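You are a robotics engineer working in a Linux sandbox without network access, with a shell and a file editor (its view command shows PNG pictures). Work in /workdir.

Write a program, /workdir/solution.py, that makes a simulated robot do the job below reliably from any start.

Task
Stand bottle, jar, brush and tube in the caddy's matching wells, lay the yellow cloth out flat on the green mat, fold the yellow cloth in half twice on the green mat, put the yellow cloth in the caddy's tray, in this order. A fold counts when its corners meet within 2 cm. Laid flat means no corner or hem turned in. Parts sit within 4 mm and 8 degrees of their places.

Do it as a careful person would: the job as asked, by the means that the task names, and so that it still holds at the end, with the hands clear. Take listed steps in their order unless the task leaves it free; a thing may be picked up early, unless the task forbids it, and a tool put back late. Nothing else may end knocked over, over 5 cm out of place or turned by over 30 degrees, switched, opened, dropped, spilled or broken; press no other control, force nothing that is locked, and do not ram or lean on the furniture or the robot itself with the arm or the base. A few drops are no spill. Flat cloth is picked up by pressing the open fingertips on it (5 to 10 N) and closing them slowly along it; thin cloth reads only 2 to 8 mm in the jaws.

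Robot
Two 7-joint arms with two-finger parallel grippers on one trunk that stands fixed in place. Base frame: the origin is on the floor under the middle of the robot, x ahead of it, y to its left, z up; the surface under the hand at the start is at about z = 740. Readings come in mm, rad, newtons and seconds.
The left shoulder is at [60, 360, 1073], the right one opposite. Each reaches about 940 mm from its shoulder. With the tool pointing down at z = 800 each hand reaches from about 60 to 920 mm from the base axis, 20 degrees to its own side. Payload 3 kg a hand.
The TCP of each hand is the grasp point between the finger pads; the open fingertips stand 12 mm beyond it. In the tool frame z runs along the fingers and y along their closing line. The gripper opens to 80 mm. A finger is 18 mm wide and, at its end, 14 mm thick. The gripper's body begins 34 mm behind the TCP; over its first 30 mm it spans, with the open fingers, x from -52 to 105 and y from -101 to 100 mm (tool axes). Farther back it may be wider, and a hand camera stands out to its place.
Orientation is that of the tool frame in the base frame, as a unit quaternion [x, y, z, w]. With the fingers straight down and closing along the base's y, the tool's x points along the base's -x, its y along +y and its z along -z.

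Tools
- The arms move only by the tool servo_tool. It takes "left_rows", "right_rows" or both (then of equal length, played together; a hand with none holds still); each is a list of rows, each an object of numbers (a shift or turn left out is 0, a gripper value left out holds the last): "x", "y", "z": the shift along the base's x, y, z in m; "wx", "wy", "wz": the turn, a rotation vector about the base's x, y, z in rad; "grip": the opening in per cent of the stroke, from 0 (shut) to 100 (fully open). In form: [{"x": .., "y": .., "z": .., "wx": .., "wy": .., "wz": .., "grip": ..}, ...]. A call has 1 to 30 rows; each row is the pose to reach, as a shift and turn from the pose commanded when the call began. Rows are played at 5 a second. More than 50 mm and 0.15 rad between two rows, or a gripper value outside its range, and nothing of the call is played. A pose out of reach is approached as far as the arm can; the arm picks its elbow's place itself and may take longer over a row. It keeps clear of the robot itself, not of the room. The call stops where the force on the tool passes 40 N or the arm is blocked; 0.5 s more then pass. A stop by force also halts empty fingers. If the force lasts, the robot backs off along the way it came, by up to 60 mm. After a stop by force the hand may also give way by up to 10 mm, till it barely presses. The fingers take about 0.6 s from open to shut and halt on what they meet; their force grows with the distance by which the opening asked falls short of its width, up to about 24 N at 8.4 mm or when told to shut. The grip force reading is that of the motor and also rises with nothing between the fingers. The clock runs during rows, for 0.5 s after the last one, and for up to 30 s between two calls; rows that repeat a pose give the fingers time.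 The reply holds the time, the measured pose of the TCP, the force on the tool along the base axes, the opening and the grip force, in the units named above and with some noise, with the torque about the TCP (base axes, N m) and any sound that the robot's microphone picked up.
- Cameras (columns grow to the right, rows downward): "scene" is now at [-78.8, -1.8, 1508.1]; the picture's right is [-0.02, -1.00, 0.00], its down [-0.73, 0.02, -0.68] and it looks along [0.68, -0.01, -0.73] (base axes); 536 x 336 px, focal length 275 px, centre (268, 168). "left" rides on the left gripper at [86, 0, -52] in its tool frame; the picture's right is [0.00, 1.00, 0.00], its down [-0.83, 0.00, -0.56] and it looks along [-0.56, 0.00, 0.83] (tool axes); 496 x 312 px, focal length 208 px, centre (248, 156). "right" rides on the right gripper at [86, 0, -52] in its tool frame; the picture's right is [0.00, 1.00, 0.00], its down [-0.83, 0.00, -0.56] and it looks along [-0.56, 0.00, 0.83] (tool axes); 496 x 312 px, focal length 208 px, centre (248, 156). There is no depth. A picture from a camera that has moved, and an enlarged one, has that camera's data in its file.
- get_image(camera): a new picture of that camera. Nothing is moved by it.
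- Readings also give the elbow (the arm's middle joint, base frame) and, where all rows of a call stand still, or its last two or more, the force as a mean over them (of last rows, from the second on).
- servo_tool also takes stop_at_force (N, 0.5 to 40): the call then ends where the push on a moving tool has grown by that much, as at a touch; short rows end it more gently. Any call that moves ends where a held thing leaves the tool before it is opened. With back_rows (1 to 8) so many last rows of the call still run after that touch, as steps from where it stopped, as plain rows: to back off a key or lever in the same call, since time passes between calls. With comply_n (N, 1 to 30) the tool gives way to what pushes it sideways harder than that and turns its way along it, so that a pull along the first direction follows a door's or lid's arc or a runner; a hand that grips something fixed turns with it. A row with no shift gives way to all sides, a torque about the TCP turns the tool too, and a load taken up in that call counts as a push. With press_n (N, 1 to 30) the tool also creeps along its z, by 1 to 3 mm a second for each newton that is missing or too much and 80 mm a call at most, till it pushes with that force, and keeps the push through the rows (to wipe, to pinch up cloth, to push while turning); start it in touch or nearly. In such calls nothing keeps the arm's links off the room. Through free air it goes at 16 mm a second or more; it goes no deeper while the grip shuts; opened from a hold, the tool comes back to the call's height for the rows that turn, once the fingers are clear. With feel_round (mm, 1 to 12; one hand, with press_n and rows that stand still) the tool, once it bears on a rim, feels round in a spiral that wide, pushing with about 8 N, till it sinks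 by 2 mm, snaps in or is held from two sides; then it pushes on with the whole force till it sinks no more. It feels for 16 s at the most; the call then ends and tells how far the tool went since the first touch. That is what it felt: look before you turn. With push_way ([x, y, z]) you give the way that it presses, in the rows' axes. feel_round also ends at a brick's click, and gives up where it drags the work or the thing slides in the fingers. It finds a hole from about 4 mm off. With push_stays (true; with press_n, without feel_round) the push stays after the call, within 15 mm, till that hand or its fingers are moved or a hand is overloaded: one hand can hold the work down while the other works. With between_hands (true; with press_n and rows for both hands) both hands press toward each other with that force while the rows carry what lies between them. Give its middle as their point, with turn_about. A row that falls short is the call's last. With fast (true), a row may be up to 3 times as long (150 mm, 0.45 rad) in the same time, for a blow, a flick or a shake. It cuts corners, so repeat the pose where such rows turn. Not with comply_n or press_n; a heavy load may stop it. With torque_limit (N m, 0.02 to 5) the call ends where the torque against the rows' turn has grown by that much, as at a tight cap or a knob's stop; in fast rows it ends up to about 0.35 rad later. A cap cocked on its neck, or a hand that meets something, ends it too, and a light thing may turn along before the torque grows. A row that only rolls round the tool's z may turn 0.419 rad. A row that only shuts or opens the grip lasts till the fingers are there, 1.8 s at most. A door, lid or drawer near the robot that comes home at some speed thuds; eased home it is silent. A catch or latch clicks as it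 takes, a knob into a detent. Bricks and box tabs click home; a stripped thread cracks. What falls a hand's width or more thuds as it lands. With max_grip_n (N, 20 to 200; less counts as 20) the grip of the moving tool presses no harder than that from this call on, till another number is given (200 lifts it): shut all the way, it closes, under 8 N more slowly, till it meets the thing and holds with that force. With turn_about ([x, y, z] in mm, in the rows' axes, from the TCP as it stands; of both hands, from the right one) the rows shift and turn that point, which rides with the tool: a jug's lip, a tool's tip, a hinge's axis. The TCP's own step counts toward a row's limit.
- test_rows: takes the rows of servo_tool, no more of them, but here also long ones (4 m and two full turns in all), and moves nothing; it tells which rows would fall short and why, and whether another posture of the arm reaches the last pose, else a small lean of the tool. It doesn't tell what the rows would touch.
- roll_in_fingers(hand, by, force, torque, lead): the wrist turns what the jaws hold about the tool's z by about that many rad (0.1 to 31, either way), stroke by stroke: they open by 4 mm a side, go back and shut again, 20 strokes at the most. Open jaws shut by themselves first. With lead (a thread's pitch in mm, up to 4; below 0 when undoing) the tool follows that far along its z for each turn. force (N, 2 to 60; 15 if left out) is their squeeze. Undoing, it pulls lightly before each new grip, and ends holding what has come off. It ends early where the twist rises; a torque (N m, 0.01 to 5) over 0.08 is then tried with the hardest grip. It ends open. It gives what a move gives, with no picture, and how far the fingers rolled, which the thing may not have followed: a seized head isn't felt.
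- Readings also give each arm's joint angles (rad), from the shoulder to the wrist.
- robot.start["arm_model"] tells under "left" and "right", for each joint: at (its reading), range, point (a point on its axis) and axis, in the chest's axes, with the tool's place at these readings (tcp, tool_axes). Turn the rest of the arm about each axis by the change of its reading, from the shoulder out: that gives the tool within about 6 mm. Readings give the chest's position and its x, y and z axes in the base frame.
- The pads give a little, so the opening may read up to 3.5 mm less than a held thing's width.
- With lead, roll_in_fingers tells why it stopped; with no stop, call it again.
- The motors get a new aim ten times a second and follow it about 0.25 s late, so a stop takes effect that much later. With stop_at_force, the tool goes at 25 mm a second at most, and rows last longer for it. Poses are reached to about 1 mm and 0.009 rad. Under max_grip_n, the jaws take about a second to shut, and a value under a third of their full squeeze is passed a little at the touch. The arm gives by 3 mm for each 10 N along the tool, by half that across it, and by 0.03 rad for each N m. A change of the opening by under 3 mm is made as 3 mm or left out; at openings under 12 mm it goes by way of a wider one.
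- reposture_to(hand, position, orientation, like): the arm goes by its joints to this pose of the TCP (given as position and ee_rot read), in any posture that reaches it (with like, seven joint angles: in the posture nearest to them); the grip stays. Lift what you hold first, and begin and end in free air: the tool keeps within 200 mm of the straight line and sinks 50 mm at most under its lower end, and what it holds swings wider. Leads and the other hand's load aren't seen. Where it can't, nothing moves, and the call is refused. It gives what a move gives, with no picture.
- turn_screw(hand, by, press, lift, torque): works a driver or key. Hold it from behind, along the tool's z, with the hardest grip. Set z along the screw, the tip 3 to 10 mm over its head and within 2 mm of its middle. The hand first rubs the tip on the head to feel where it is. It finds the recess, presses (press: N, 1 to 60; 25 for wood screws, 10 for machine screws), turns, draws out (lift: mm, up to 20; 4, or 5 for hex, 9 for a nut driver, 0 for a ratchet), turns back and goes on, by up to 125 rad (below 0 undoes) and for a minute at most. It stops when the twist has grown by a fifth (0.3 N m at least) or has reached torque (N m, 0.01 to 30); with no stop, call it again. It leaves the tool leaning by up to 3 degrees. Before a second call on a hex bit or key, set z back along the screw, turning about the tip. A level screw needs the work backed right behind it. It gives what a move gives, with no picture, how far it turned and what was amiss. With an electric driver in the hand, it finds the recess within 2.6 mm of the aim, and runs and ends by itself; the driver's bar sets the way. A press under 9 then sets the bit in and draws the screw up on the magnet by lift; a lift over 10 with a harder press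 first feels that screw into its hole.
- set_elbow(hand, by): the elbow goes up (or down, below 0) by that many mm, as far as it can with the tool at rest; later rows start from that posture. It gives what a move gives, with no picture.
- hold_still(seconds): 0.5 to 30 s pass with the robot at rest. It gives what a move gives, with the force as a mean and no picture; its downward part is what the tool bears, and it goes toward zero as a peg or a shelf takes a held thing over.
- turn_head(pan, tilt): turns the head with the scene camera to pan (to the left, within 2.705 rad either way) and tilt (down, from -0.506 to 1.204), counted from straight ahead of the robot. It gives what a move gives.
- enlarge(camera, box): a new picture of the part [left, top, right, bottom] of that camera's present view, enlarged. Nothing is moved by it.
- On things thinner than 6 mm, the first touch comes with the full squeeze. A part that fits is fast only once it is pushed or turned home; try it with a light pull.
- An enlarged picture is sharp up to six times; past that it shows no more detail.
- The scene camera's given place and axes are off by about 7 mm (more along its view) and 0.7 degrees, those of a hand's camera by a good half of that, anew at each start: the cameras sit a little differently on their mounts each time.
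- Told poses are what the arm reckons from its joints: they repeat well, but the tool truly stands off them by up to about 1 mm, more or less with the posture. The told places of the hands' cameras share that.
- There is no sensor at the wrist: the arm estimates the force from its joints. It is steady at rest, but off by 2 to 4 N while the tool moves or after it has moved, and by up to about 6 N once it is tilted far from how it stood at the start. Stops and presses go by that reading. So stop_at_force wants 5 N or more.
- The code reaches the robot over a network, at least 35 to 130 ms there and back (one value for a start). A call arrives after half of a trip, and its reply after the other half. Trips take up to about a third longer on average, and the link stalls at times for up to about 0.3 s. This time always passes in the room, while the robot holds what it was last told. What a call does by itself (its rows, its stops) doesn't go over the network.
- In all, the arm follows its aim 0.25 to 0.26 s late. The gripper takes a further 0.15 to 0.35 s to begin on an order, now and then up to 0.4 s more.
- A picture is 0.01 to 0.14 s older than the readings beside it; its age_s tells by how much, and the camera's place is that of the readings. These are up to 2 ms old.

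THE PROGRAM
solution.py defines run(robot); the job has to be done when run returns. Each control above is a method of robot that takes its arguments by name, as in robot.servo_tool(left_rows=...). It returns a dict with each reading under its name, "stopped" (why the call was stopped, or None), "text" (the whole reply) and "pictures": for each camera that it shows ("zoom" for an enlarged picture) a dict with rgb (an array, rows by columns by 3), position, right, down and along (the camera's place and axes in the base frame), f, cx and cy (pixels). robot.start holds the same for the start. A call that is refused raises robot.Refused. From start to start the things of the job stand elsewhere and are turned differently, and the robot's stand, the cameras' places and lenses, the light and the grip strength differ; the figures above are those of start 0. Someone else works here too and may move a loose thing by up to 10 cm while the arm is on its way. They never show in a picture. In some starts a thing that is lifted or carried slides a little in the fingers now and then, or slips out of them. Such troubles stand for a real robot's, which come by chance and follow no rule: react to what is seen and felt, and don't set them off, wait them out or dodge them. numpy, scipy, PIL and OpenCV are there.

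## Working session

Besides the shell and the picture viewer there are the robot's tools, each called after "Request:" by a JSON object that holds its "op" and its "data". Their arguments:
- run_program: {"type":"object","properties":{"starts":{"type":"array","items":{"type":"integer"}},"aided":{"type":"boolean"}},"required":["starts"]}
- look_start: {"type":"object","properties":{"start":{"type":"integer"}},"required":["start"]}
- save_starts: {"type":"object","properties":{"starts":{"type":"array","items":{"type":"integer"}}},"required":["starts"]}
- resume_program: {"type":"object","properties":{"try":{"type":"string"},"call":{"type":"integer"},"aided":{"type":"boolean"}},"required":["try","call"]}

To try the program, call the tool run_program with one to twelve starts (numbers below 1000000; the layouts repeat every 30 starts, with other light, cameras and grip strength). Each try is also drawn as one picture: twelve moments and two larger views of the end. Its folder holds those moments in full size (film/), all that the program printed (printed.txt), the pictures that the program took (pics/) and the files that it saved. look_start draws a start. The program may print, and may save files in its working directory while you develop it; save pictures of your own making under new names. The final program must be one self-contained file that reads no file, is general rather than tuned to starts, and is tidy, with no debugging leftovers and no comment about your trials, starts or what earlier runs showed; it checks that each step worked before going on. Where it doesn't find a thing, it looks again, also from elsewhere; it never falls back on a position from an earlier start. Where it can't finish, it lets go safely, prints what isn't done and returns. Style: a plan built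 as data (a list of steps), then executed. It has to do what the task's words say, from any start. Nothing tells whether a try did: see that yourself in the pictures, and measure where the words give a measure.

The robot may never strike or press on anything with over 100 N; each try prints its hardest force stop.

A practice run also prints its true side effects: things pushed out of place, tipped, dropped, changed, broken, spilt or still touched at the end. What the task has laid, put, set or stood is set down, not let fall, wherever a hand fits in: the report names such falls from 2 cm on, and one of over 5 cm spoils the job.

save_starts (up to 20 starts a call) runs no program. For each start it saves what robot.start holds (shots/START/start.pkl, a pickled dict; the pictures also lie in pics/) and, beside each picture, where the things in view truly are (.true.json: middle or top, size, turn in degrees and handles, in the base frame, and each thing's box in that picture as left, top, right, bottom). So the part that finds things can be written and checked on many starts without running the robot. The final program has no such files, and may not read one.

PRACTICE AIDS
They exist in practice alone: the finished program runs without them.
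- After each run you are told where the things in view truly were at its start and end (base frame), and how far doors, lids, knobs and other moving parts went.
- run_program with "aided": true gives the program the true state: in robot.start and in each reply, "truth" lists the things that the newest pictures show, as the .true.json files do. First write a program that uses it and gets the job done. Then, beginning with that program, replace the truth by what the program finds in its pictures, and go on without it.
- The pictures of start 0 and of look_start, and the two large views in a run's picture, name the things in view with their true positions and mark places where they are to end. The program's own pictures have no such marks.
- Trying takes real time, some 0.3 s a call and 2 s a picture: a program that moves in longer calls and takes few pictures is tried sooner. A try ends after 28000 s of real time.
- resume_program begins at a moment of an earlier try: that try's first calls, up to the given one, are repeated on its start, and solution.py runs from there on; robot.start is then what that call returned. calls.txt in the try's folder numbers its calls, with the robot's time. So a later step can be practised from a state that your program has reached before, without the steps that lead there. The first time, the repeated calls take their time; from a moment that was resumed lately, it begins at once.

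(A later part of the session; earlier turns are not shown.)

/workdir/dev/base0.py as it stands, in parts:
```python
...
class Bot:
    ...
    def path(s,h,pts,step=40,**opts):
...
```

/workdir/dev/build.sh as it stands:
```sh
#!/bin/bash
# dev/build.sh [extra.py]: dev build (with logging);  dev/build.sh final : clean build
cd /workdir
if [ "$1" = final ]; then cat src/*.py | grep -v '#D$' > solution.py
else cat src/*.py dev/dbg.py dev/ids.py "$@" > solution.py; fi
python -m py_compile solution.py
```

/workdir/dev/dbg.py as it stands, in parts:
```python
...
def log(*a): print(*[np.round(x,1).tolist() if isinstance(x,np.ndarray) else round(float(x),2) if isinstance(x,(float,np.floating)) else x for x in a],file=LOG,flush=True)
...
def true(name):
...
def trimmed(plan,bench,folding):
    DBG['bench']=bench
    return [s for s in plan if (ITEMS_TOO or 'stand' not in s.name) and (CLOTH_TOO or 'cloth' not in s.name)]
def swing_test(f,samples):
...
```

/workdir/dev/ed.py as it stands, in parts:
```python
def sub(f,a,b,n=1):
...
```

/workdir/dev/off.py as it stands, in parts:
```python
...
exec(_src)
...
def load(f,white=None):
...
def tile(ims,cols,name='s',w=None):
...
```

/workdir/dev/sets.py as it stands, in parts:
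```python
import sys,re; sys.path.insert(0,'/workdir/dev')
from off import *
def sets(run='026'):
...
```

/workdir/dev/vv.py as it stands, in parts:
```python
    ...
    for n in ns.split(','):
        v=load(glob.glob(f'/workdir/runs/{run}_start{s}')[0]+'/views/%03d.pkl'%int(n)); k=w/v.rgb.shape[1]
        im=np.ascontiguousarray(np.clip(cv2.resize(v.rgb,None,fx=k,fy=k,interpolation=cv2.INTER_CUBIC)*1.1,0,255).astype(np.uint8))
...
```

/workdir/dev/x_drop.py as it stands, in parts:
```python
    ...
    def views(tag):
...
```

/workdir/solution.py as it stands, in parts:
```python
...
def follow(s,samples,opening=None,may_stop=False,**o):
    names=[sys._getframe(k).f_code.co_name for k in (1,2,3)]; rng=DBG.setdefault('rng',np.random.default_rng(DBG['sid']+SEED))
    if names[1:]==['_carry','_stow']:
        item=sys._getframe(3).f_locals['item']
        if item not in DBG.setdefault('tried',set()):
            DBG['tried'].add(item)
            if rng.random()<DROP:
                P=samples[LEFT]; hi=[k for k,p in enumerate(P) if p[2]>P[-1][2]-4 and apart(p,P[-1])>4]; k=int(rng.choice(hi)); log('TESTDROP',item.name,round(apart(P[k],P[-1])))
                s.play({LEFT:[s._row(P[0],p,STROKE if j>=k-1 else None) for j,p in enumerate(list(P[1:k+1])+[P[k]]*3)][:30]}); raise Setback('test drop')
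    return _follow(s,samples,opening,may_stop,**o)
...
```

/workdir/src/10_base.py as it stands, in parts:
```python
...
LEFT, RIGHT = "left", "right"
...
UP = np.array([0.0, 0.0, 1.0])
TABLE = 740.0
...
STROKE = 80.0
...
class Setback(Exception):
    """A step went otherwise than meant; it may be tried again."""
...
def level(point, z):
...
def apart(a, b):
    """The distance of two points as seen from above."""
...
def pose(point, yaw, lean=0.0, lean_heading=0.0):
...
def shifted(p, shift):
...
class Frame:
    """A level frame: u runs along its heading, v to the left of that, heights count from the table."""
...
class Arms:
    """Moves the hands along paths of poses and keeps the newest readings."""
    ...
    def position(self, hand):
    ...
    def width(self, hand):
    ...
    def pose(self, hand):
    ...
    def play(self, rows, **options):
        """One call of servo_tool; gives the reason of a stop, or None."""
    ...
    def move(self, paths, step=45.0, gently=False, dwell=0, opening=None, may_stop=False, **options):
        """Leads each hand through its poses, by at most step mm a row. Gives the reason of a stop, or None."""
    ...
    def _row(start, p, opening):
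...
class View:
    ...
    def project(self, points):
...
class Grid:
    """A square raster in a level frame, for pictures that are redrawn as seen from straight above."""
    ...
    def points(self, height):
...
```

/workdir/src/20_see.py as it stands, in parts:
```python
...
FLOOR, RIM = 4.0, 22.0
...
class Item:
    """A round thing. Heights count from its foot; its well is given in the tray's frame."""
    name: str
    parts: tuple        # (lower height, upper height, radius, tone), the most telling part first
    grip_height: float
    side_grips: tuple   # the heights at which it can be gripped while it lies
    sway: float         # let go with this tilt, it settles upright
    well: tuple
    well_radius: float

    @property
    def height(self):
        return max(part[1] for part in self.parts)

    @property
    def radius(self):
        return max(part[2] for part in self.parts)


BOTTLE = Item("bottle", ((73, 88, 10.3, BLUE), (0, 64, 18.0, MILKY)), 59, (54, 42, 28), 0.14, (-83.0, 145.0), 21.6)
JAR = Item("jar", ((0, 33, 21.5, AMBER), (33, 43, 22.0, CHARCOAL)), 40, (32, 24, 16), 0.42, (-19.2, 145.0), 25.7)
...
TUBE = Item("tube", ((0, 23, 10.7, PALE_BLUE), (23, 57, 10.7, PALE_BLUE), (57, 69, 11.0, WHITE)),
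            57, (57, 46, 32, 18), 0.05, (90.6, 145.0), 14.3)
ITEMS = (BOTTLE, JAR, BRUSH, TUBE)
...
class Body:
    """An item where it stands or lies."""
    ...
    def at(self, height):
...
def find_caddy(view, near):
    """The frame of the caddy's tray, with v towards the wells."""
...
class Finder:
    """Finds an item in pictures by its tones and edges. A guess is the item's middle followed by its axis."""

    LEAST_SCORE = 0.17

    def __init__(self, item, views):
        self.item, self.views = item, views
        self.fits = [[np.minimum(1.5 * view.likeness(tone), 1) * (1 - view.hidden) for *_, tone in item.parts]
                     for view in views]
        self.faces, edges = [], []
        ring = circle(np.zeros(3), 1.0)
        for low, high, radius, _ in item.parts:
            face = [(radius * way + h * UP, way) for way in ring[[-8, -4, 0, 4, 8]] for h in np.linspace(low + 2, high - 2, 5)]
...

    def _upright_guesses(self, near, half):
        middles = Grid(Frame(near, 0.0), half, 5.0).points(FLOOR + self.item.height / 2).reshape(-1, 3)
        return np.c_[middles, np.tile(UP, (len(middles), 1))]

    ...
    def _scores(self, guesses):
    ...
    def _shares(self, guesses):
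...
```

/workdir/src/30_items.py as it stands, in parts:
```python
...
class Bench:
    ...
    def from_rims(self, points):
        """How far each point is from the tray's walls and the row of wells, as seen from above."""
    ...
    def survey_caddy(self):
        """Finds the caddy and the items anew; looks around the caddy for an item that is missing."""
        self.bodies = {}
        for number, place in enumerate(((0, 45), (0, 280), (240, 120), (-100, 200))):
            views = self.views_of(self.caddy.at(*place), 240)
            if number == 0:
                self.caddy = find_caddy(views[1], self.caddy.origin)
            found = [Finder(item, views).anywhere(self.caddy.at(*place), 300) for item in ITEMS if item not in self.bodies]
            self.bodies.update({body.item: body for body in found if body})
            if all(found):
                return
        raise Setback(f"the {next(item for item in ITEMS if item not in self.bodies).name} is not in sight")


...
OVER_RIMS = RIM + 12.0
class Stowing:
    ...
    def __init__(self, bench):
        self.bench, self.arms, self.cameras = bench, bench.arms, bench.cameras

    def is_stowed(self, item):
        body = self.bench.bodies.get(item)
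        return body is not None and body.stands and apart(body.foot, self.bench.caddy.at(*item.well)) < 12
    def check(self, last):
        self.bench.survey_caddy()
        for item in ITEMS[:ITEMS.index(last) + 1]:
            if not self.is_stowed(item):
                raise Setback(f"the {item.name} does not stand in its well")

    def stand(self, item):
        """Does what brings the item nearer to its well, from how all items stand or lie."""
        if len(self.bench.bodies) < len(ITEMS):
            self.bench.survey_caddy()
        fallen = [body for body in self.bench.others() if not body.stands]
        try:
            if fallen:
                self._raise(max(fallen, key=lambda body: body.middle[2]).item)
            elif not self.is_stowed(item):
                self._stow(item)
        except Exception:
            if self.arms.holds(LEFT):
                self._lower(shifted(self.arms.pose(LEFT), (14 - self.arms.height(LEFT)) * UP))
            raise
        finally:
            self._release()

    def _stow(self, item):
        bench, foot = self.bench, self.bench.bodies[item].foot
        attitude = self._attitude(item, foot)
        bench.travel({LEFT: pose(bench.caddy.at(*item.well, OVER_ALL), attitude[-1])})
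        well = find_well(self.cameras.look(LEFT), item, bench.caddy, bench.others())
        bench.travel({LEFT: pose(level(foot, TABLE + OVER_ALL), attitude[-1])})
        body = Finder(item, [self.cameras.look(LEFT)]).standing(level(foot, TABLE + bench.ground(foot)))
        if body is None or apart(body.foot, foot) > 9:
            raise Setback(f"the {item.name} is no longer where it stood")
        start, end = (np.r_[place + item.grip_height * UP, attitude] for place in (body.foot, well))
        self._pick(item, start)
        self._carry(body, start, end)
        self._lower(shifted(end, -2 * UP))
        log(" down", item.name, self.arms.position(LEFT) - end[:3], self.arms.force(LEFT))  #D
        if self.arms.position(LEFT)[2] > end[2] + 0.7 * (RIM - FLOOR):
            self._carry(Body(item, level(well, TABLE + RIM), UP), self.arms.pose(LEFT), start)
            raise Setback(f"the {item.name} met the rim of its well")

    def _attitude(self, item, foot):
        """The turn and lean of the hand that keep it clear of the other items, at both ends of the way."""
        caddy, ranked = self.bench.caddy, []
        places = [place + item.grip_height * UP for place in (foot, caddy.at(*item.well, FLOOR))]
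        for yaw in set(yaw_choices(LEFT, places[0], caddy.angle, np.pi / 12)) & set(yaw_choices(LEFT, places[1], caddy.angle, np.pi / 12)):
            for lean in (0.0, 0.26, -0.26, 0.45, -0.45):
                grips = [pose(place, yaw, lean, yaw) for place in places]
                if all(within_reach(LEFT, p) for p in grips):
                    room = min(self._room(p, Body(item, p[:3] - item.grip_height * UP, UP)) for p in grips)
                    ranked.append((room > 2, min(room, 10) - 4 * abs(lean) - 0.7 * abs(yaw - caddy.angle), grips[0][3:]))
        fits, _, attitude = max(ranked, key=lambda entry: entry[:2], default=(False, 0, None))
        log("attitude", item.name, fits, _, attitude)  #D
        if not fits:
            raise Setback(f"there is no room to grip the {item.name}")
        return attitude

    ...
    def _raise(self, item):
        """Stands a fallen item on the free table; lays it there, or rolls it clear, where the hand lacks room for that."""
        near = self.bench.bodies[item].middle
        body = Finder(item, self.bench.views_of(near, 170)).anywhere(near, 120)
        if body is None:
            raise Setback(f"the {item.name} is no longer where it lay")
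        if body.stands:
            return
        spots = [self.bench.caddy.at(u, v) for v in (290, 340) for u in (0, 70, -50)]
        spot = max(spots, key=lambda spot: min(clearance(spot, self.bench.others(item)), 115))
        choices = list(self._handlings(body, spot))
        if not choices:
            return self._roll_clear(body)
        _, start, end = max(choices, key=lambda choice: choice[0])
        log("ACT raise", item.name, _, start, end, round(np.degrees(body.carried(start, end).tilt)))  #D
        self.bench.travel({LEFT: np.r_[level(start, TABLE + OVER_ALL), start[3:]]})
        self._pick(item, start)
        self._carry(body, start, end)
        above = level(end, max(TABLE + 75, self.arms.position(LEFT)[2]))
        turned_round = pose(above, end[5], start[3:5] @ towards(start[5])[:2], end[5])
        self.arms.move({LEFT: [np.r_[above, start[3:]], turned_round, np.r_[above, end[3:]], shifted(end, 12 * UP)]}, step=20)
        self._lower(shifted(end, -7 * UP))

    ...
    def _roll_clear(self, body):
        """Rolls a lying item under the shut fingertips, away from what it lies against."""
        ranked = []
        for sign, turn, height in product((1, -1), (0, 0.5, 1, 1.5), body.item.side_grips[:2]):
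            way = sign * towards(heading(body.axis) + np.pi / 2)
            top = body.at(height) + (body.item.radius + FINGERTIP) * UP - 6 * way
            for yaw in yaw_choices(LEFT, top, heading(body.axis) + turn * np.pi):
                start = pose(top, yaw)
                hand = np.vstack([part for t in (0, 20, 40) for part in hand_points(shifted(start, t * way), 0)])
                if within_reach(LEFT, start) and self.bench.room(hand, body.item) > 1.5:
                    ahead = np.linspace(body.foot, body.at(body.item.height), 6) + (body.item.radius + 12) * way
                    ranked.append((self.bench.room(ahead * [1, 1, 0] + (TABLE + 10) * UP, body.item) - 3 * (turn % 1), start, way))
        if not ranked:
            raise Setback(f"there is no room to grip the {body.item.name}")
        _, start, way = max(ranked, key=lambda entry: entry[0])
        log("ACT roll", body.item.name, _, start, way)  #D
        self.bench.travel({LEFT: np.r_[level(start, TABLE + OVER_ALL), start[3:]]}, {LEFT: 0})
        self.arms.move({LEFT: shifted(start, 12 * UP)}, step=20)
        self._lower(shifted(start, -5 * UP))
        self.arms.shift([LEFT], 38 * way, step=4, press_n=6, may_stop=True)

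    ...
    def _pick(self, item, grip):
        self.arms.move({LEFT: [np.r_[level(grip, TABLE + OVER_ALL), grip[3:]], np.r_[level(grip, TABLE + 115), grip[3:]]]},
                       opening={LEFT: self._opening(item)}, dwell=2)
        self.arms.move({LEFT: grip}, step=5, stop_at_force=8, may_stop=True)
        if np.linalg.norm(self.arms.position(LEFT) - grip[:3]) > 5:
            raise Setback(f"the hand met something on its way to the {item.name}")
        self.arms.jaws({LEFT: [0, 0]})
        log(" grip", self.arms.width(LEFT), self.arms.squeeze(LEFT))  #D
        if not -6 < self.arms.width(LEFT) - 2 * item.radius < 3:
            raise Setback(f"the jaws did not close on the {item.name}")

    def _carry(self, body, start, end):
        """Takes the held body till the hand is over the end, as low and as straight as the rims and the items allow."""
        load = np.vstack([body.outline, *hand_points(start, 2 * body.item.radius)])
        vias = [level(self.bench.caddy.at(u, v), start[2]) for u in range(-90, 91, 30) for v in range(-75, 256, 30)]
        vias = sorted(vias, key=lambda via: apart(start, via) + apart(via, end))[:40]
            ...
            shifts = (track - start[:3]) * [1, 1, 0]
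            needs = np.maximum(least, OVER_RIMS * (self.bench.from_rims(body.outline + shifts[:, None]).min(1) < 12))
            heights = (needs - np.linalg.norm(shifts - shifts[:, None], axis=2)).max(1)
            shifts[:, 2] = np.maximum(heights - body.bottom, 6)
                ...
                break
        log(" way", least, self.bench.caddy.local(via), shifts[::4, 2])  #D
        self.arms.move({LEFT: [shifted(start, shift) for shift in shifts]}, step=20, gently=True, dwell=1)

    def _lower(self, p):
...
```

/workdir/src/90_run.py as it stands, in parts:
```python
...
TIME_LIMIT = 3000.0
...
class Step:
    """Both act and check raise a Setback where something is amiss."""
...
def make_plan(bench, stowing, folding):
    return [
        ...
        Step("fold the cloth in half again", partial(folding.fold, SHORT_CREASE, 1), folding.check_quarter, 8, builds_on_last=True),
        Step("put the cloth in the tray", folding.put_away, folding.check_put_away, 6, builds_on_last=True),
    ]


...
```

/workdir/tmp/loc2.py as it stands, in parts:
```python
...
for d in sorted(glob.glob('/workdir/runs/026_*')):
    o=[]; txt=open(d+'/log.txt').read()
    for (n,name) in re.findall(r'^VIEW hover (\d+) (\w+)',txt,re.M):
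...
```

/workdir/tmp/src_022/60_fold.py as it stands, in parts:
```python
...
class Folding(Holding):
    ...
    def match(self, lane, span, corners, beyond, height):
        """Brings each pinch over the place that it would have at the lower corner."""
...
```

```bash
cd /workdir
cat >> dev/sets.py <<'E'
def surveys(run):
    out=[]
    for d in sorted(glob.glob(f'/workdir/runs/{run}_*'),key=lambda d:int(re.findall(r'start(\d+)',d)[0])):
        g=[]
        for f in sorted(glob.glob(d+'/views/*.pkl'))[4:]:
            v=load(f)
            if v.cam=='left' and abs(v.state['left_position'][2]-980)<3: g.append(v)
            else: g=[]
            if len(g)==3:
                T={t['name']:t for v in g for t in v.truth or []}
                out.append((d.split('start')[1]+'#%d'%(int(f[-7:-4])-2),g,lambda name,T=T:next((t for k,t in T.items() if name in k and 'centre' in t),None))); g=[]
    return out
def true_caddy(T):
    t=T('caddy'); a=np.radians(t['yaw']); return Frame(Frame(np.array(t['centre']),a).at(0,-35),a)
E
cat > tmp/iw.py <<'E'
import sys; sys.path.insert(0,'/workdir/dev')
from sets import *
S=surveys('027'); print(len(S)); ims=[]; seen=set()
for name,vs,T in S:
    s=name.split('#')[0]
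    if not T('caddy') or not T('tube') or s in seen: continue
    c=true_caddy(T)
    if apart(T('tube')['centre'],c.at(*TUBE.well))<8 and s in ('1','8','14','17'):
        seen.add(s)
        for v in vs:
            p=v.project(np.vstack([c.at(u,145,h) for u in(-60,115) for h in (0,75)])); m=(p.min(0)+p.max(0))/2
            im=cv2.warpAffine(v.rgb,np.array([[3,0,240-3*m[0]],[0,3,160-3*m[1]]],float),(480,320),flags=cv2.INTER_CUBIC); cv2.putText(im,name,(4,16),0,.55,(255,0,255),2); ims.append(im)
tile(ims,3)
E
python tmp/iw.py
```

```text
165
```

View /workdir/tmp/s.png

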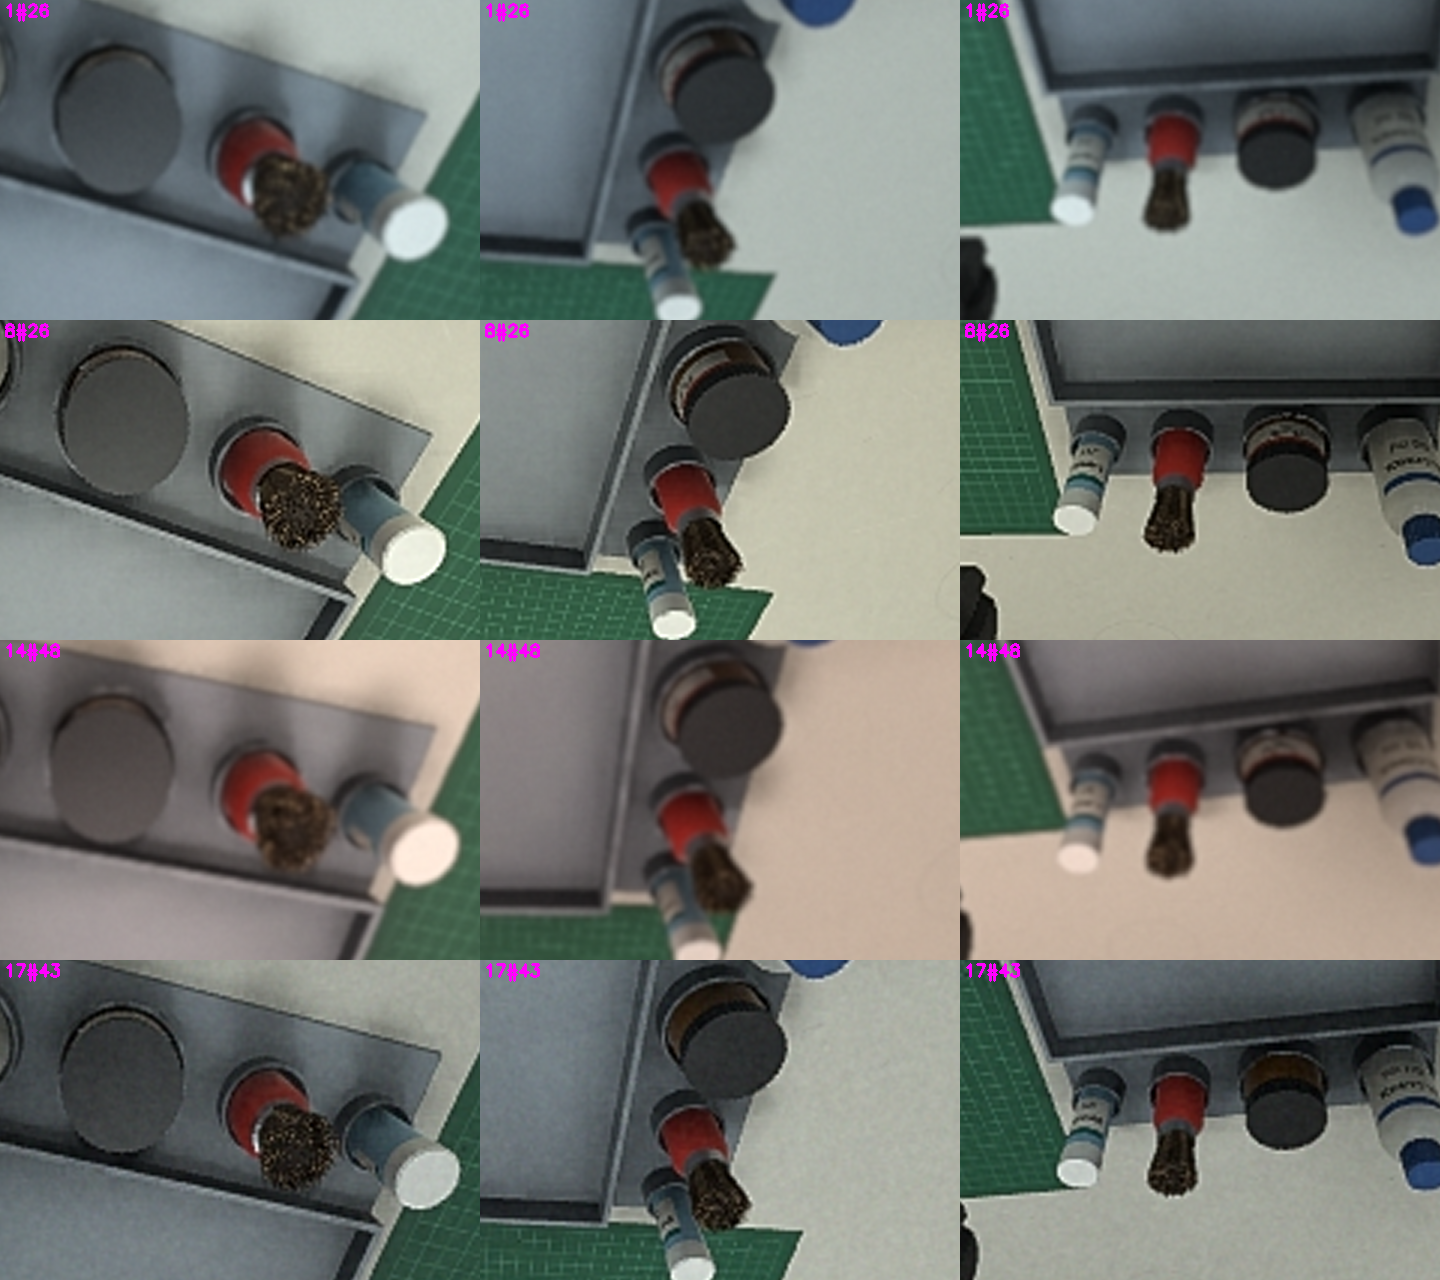

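```bash
cd /workdir && cat > tmp/iw2.py <<'E'
import sys; sys.path.insert(0,'/workdir/dev')
from sets import *
import time
S=surveys('027')[::2]+sets('026'); out={}
def top_scores(item,vs,well,half=5):
    top=replace(item,parts=(max(item.parts,key=lambda p:p[1]),))
    f=Finder(top,vs); m=Grid(Frame(well,0.),half,1.).points(FLOOR+item.height/2).reshape(-1,3)
    tone,edges=f._shares(np.c_[m,np.tile(UP,(len(m),1))]); s=(tone+.2)**.7*edges**1.5; k=np.argmax(s)
    return s[k],tone[k],edges[k]
for name,vs,T in S:
    if not T('caddy'): continue
    c=true_caddy(T)
    for it in ITEMS:
        t=T(it.name); w=c.at(*it.well)
        d=apart(t['centre'],w) if t else 999; dz=t['centre'][2]-744-it.height/2 if t else 0
        kind='in' if d<8 and t['tilt']<6 and dz<3 else 'near' if d<40 else 'empty'
        out.setdefault((it.name,kind),[]).append((*top_scores(it,vs,w),d,t['tilt'] if t else -1,dz,name,len(vs)))
np.set_printoptions(precision=2)
for k in sorted(out):
    a=np.array([o[:3] for o in out[k]]); print(k,len(a),'min',a.min(0),'med',np.median(a,0),'max',a.max(0))
    if k[1]=='near': print('    ',[(round(o[0],2),round(o[3]),o[4],round(o[5]),o[6]) for o in sorted(out[k])[::-1][:8]])
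E
python tmp/iw2.py 2>&1 | sed 's/np.float64//g'
```

```text
('bottle', 'empty') 33 min [0.02 0.   0.14] med [0.04 0.   0.26] max [0.08 0.   0.41]
('bottle', 'in') 81 min [0.47 0.36 0.79] med [0.86 0.72 0.95] max [1.   0.83 0.99]
('bottle', 'near') 5 min [0.19 0.22 0.48] med [0.19 0.24 0.49] max [0.21 0.33 0.52]
     [((0.21), 19, 7, 17, '24#24'), ((0.2), 27, 6, 17, '17#15'), ((0.19), 17, 0, 16, '1#24'), ((0.19), 17, 0, 16, '1#15'), ((0.19), 19, 7, 17, '3#24')]
('brush', 'empty') 78 min [0.05 0.   0.3 ] med [0.07 0.   0.37] max [0.11 0.01 0.47]
('brush', 'in') 39 min [0.54 0.5  0.77] med [0.67 0.6  0.85] max [0.74 0.63 0.9 ]
('brush', 'near') 2 min [0.3  0.4  0.57] med [0.3  0.41 0.57] max [0.31 0.41 0.57]
     [((0.31), 15, 0, 16, '13#24'), ((0.3), 15, 0, 16, '13#15')]
('jar', 'empty') 41 min [0.14 0.11 0.37] med [0.2  0.44 0.42] max [0.26 0.58 0.61]
('jar', 'in') 71 min [0.37 0.8  0.52] med [0.71 0.91 0.76] max [0.81 0.95 0.82]
('jar', 'near') 7 min [0.2  0.31 0.34] med [0.31 0.6  0.61] max [0.41 0.8  0.69]
     [((0.41), 3, 34, 8, '13#24'), ((0.4), 3, 38, 8, '17#24'), ((0.36), 7, 55, 8, '3#24'), ((0.31), 5, 58, 8, '20#24'), ((0.31), 25, 9, 18, '24#15'), ((0.27), 26, 5, 18, '24#24'), ((0.2), 32, 6, 18, '20#15')]
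('tube', 'empty') 80 min [0.06 0.02 0.23] med [0.13 0.32 0.35] max [0.19 0.45 0.48]
('tube', 'in') 30 min [0.55 0.67 0.69] med [0.79 0.86 0.83] max [1.03 0.89 0.99]
('tube', 'near') 9 min [0.1  0.26 0.28] med [0.14 0.33 0.36] max [0.16 0.44 0.4 ]
     [((0.16), 32, 106, -18, '11#15'), ((0.14), 35, 105, -20, '13#24'), ((0.14), 22, 86, -8, '6#24'), ((0.14), 35, 105, -20, '13#15'), ((0.14), 40, 0, 18, '3#24'), ((0.14), 40, 0, 18, '3#15'), ((0.13), 30, 108, -18, '14#15'), ((0.13), 30, 107, -18, '14#24')]
```

```bash
cd /workdir && cat >> tmp/iw2.py <<'E'
for n in ('jar','bottle'): print([(round(o[0],2),round(o[1],2),round(o[3]),o[4],round(o[5]),o[6],o[7]) for o in sorted(out[n,'in'])[:7]])
E
python tmp/iw2.py 2>&1 | sed 's/np.float64//g' | tail -2
```

```text
[((0.37), (0.8), 0, 0, 0, '14#102', 3), ((0.38), (0.84), 0, 0, 0, '14#129', 3), ((0.41), (0.9), 0, 0, 0, '14#57', 3), ((0.55), (0.91), 0, 0, 0, '4#32', 3), ((0.57), (0.92), 0, 0, 0, '4#24', 3), ((0.58), (0.91), 0, 0, 0, '4#16', 3), ((0.6), (0.8), 0, 0, 0, '14#37', 3)]
[((0.47), (0.37), 2, 0, 0, '14#129', 3), ((0.47), (0.36), 2, 0, 0, '14#102', 3), ((0.49), (0.38), 2, 0, 0, '14#57', 3), ((0.72), (0.72), 0, 0, 0, '20#15', 4), ((0.74), (0.62), 1, 0, 0, '4#32', 3), ((0.74), (0.72), 0, 0, 0, '20#24', 4), ((0.76), (0.57), 2, 0, 0, '14#84', 3)]
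```

```bash
cd /workdir && cat dev/ed.py && cat > tmp/e1.py <<'E'
import sys; sys.path.insert(0,'/workdir/dev')
from ed import *
sub(S,'''    @property
    def radius(self):
        return max(part[2] for part in self.parts)

''','''    @property
    def radius(self):
        return max(part[2] for part in self.parts)

    @property
    def top(self):
        """The item with its highest part alone."""
        return replace(self, parts=(max(self.parts, key=lambda part: part[1]),))

''')
sub(S,'''    def _upright_guesses(self, near, half):
        middles = Grid(Frame(near, 0.0), half, 5.0).points''','''    def fills(self, well):
        """Whether the item shows upright in that well."""
        log(" fills", self.item.name, self._scores(self._upright_guesses(well, 5, 1.0)).max(), true(self.item.name))  #D
        return self._scores(self._upright_guesses(well, 5, 1.0)).max() > self.SURE_SCORE

    def _upright_guesses(self, near, half, cell=5.0):
        middles = Grid(Frame(near, 0.0), half, cell).points''')
sub(S,"LEAST_SCORE = 0.17\n","LEAST_SCORE, SURE_SCORE = 0.17, 0.46\n")
sub(I,'''                self.caddy = find_caddy(views[1], self.caddy.origin)
''','''                self.caddy = find_caddy(views[1], self.caddy.origin)
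                wells = {item: self.caddy.at(*item.well, FLOOR) for item in ITEMS}
                self.bodies = {item: Body(item, well, UP) for item, well in wells.items() if Finder(item.top, views).fills(well)}
''')
sub(I,'''        self.bench, self.arms, self.cameras = bench, bench.arms, bench.cameras

    def is_stowed''','''        self.bench, self.arms, self.cameras = bench, bench.arms, bench.cameras
        self.held_width = None

    def is_stowed''')
sub(I,'''    def stand(self, item):
''','''    def restore(self):
        """Sees to the first item that has left its well, if there is one."""
        self.bench.survey_caddy()
        for item in ITEMS:
            if not self.is_stowed(item):
                return self.stand(item)

    def stand(self, item):
''')
sub(I,'''        if self.arms.position(LEFT)[2] > end[2] + 0.7 * (RIM - FLOOR):
            self._carry(Body(item, level(well, TABLE + RIM), UP), self.arms.pose(LEFT), start)
''','''        self._check_hold(item)
        if self.arms.position(LEFT)[2] > end[2] + 0.7 * (RIM - FLOOR):
            self._carry(Body(item, well, UP), self.arms.pose(LEFT), start)
''')
sub(I,"min(room, 10) - 4 * abs(lean)","min(room, 10) - 10 * abs(lean)")
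sub(I,'''        if not -6 < self.arms.width(LEFT) - 2 * item.radius < 3:
            raise Setback(f"the jaws did not close on the {item.name}")
''','''        self.held_width = self.arms.width(LEFT)
        if not -6 < self.held_width - 2 * item.radius < 3:
            raise Setback(f"the jaws did not close on the {item.name}")

    def _check_hold(self, item):
        if abs(self.arms.width(LEFT) - self.held_width) > 2:
            raise Setback(f"the {item.name} slid in the fingers")
''')
sub(I,'''            needs = np.maximum(least, OVER_RIMS * (self.bench.from_rims(body.outline + shifts[:, None]).min(1) < 12))
''','''            at_rims = self.bench.from_rims(body.outline + shifts[:, None]).min(1) < 12
            needs = np.maximum(least, OVER_RIMS * at_rims)
''')
sub(I,'''        self.arms.move({LEFT: [shifted(start, shift) for shift in shifts]}, step=20, gently=True, dwell=1)
''','''        for leg in filter(len, np.split(shifts, [np.argmax(at_rims) + 1])):
            self.arms.move({LEFT: [shifted(start, shift) for shift in leg]}, step=20, gently=True, dwell=1)
            self._check_hold(body.item)
''')
sub(R,'''folding.check_put_away, 6, builds_on_last=True),
''','''folding.check_put_away, 6, builds_on_last=True),
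        Step("leave all items in their wells", stowing.restore, partial(stowing.check, ITEMS[-1]), 6),
''')
E
python tmp/e1.py && cat > dev/x_items.py <<'E'
CLOTH_TOO=False; TIME_LIMIT=900; DROP=0.5; SEED=0
_follow=Arms.follow
def follow(s,samples,opening=None,may_stop=False,**o):
    names=[sys._getframe(k).f_code.co_name for k in (1,2,3)]; rng=DBG.setdefault('rng',np.random.default_rng(DBG['sid']+SEED))
    if names[1:]==['_carry','_stow']:
        item=sys._getframe(3).f_locals['item']; DBG[item]=DBG.get(item,0)+1
        if DBG[item]==2 and rng.random()<DROP:
            P=samples[LEFT]; k=int(rng.choice([k for k,p in enumerate(P) if apart(p,P[-1])>4] or [0])); log('TESTDROP',item.name,round(apart(P[k],P[-1])))
            s.play({LEFT:[s._row(P[0],p,STROKE if j>=k-1 else None) for j,p in enumerate(list(P[1:k+1])+[P[k]]*3)][:30]}); raise Setback('test drop')
    return _follow(s,samples,opening,may_stop,**o)
Arms.follow=follow
E
sed -i "s/(ITEMS_TOO or 'stand' not in s.name)/(ITEMS_TOO or 'well' not in s.name)/" dev/dbg.py
cat > dev/si.py <<'E'
# dev/si.py RUN [starts]: items summary
import sys,re,glob,ast,itertools,numpy as np
run=sys.argv[1]
dirs=[f'/workdir/runs/{run}_start{s}' for s in sys.argv[2:]] or sorted(glob.glob(f'/workdir/runs/{run}_*'),key=lambda d:int(re.findall(r'start(\d+)',d)[0]))
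SC={}; LAST={}
for d in dirs:
    o=[]
    for l in open(d+'/log.txt'):
        w=l.split()
        if l.startswith(' found'):
            m=re.match(r" found (\w+) (\[.*?\]) (\S+) (\S+) (\S+) up (\[.*?\]) (\S+) (.*)",l); t=ast.literal_eval(m[8]); up=float(m[7])>.88; sc=float(m[5])*max(1,float(m[7]))
            if t:
                c=np.array(ast.literal_eval(m[2])); f=np.array(ast.literal_eval(m[6])); e=np.linalg.norm((f-t['centre'])[:2]) if up else np.linalg.norm(c-t['centre']); tl=0 if up else int(m[3])
                if e>9 or abs(tl-t['tilt'])>14 or sc<.2: o.append(f"?{m[1]}(e{e:.0f} t{tl}/{t['tilt']} s{sc:.2f})")
                LAST[m[1]]=t['tilt']
        elif l.startswith(' fills'): SC.setdefault(w[1],[]).append(float(w[2]))
        elif l.startswith(' down'): o.append(w[1]+'%+.0f'%float(w[4][:-1]))
        elif l.startswith('TESTDROP'): o.append(f'DROP {w[1]}@{w[2]}')
        elif l.startswith('ACT raise'): o.append(f"raise {w[2]} t{LAST.get(w[2])}->{w[-1]}")
        elif l.startswith('ACT roll'): o.append(f"ROLL {w[2]}")
        elif l.startswith('STOP') and '40 N' in l: o.append('**40N@'+w[1])
        elif l.startswith('SETBACK') and 'test drop' not in l and 'does not stand in' not in l and 'cloth' not in l: o.append('<'+l.split(' : ')[1].split(' [')[0].replace('the ','')[:48]+'>')
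        elif l.startswith('DONE') and 'tube' in l: o.append('DONE '+w[1])
    seen={}; p=[]
    for x in o:
        k=re.sub(r'[\d.]+','',x); seen[k]=seen.get(k,0)+1
        if seen[k]<=3: p.append(x)
    print(d.split('_',1)[1],*p,{k:n for k,n in seen.items() if n>3} or '')
print({k:(max([x for x in v if x<=.46],default=0),min([x for x in v if x>.46],default=0)) for k,v in SC.items()})
E
dev/build.sh dev/x_items.py
```

```text
def sub(f,a,b,n=1):
    s=open(f).read(); assert s.count(a)>=1,(f,a); open(f,'w').write(s.replace(a,b) if n==0 else s.replace(a,b,n))
def between(f,a,b,new):
    s=open(f).read(); i=s.index(a); j=s.index(b,i) if b else len(s); open(f,'w').write(s[:i]+new+s[j:])
B,S,I,H,K,F,R=['/workdir/src/'+n for n in('10_base.py','20_see.py','30_items.py','40_shape.py','50_hold.py','60_fold.py','90_run.py')]
```

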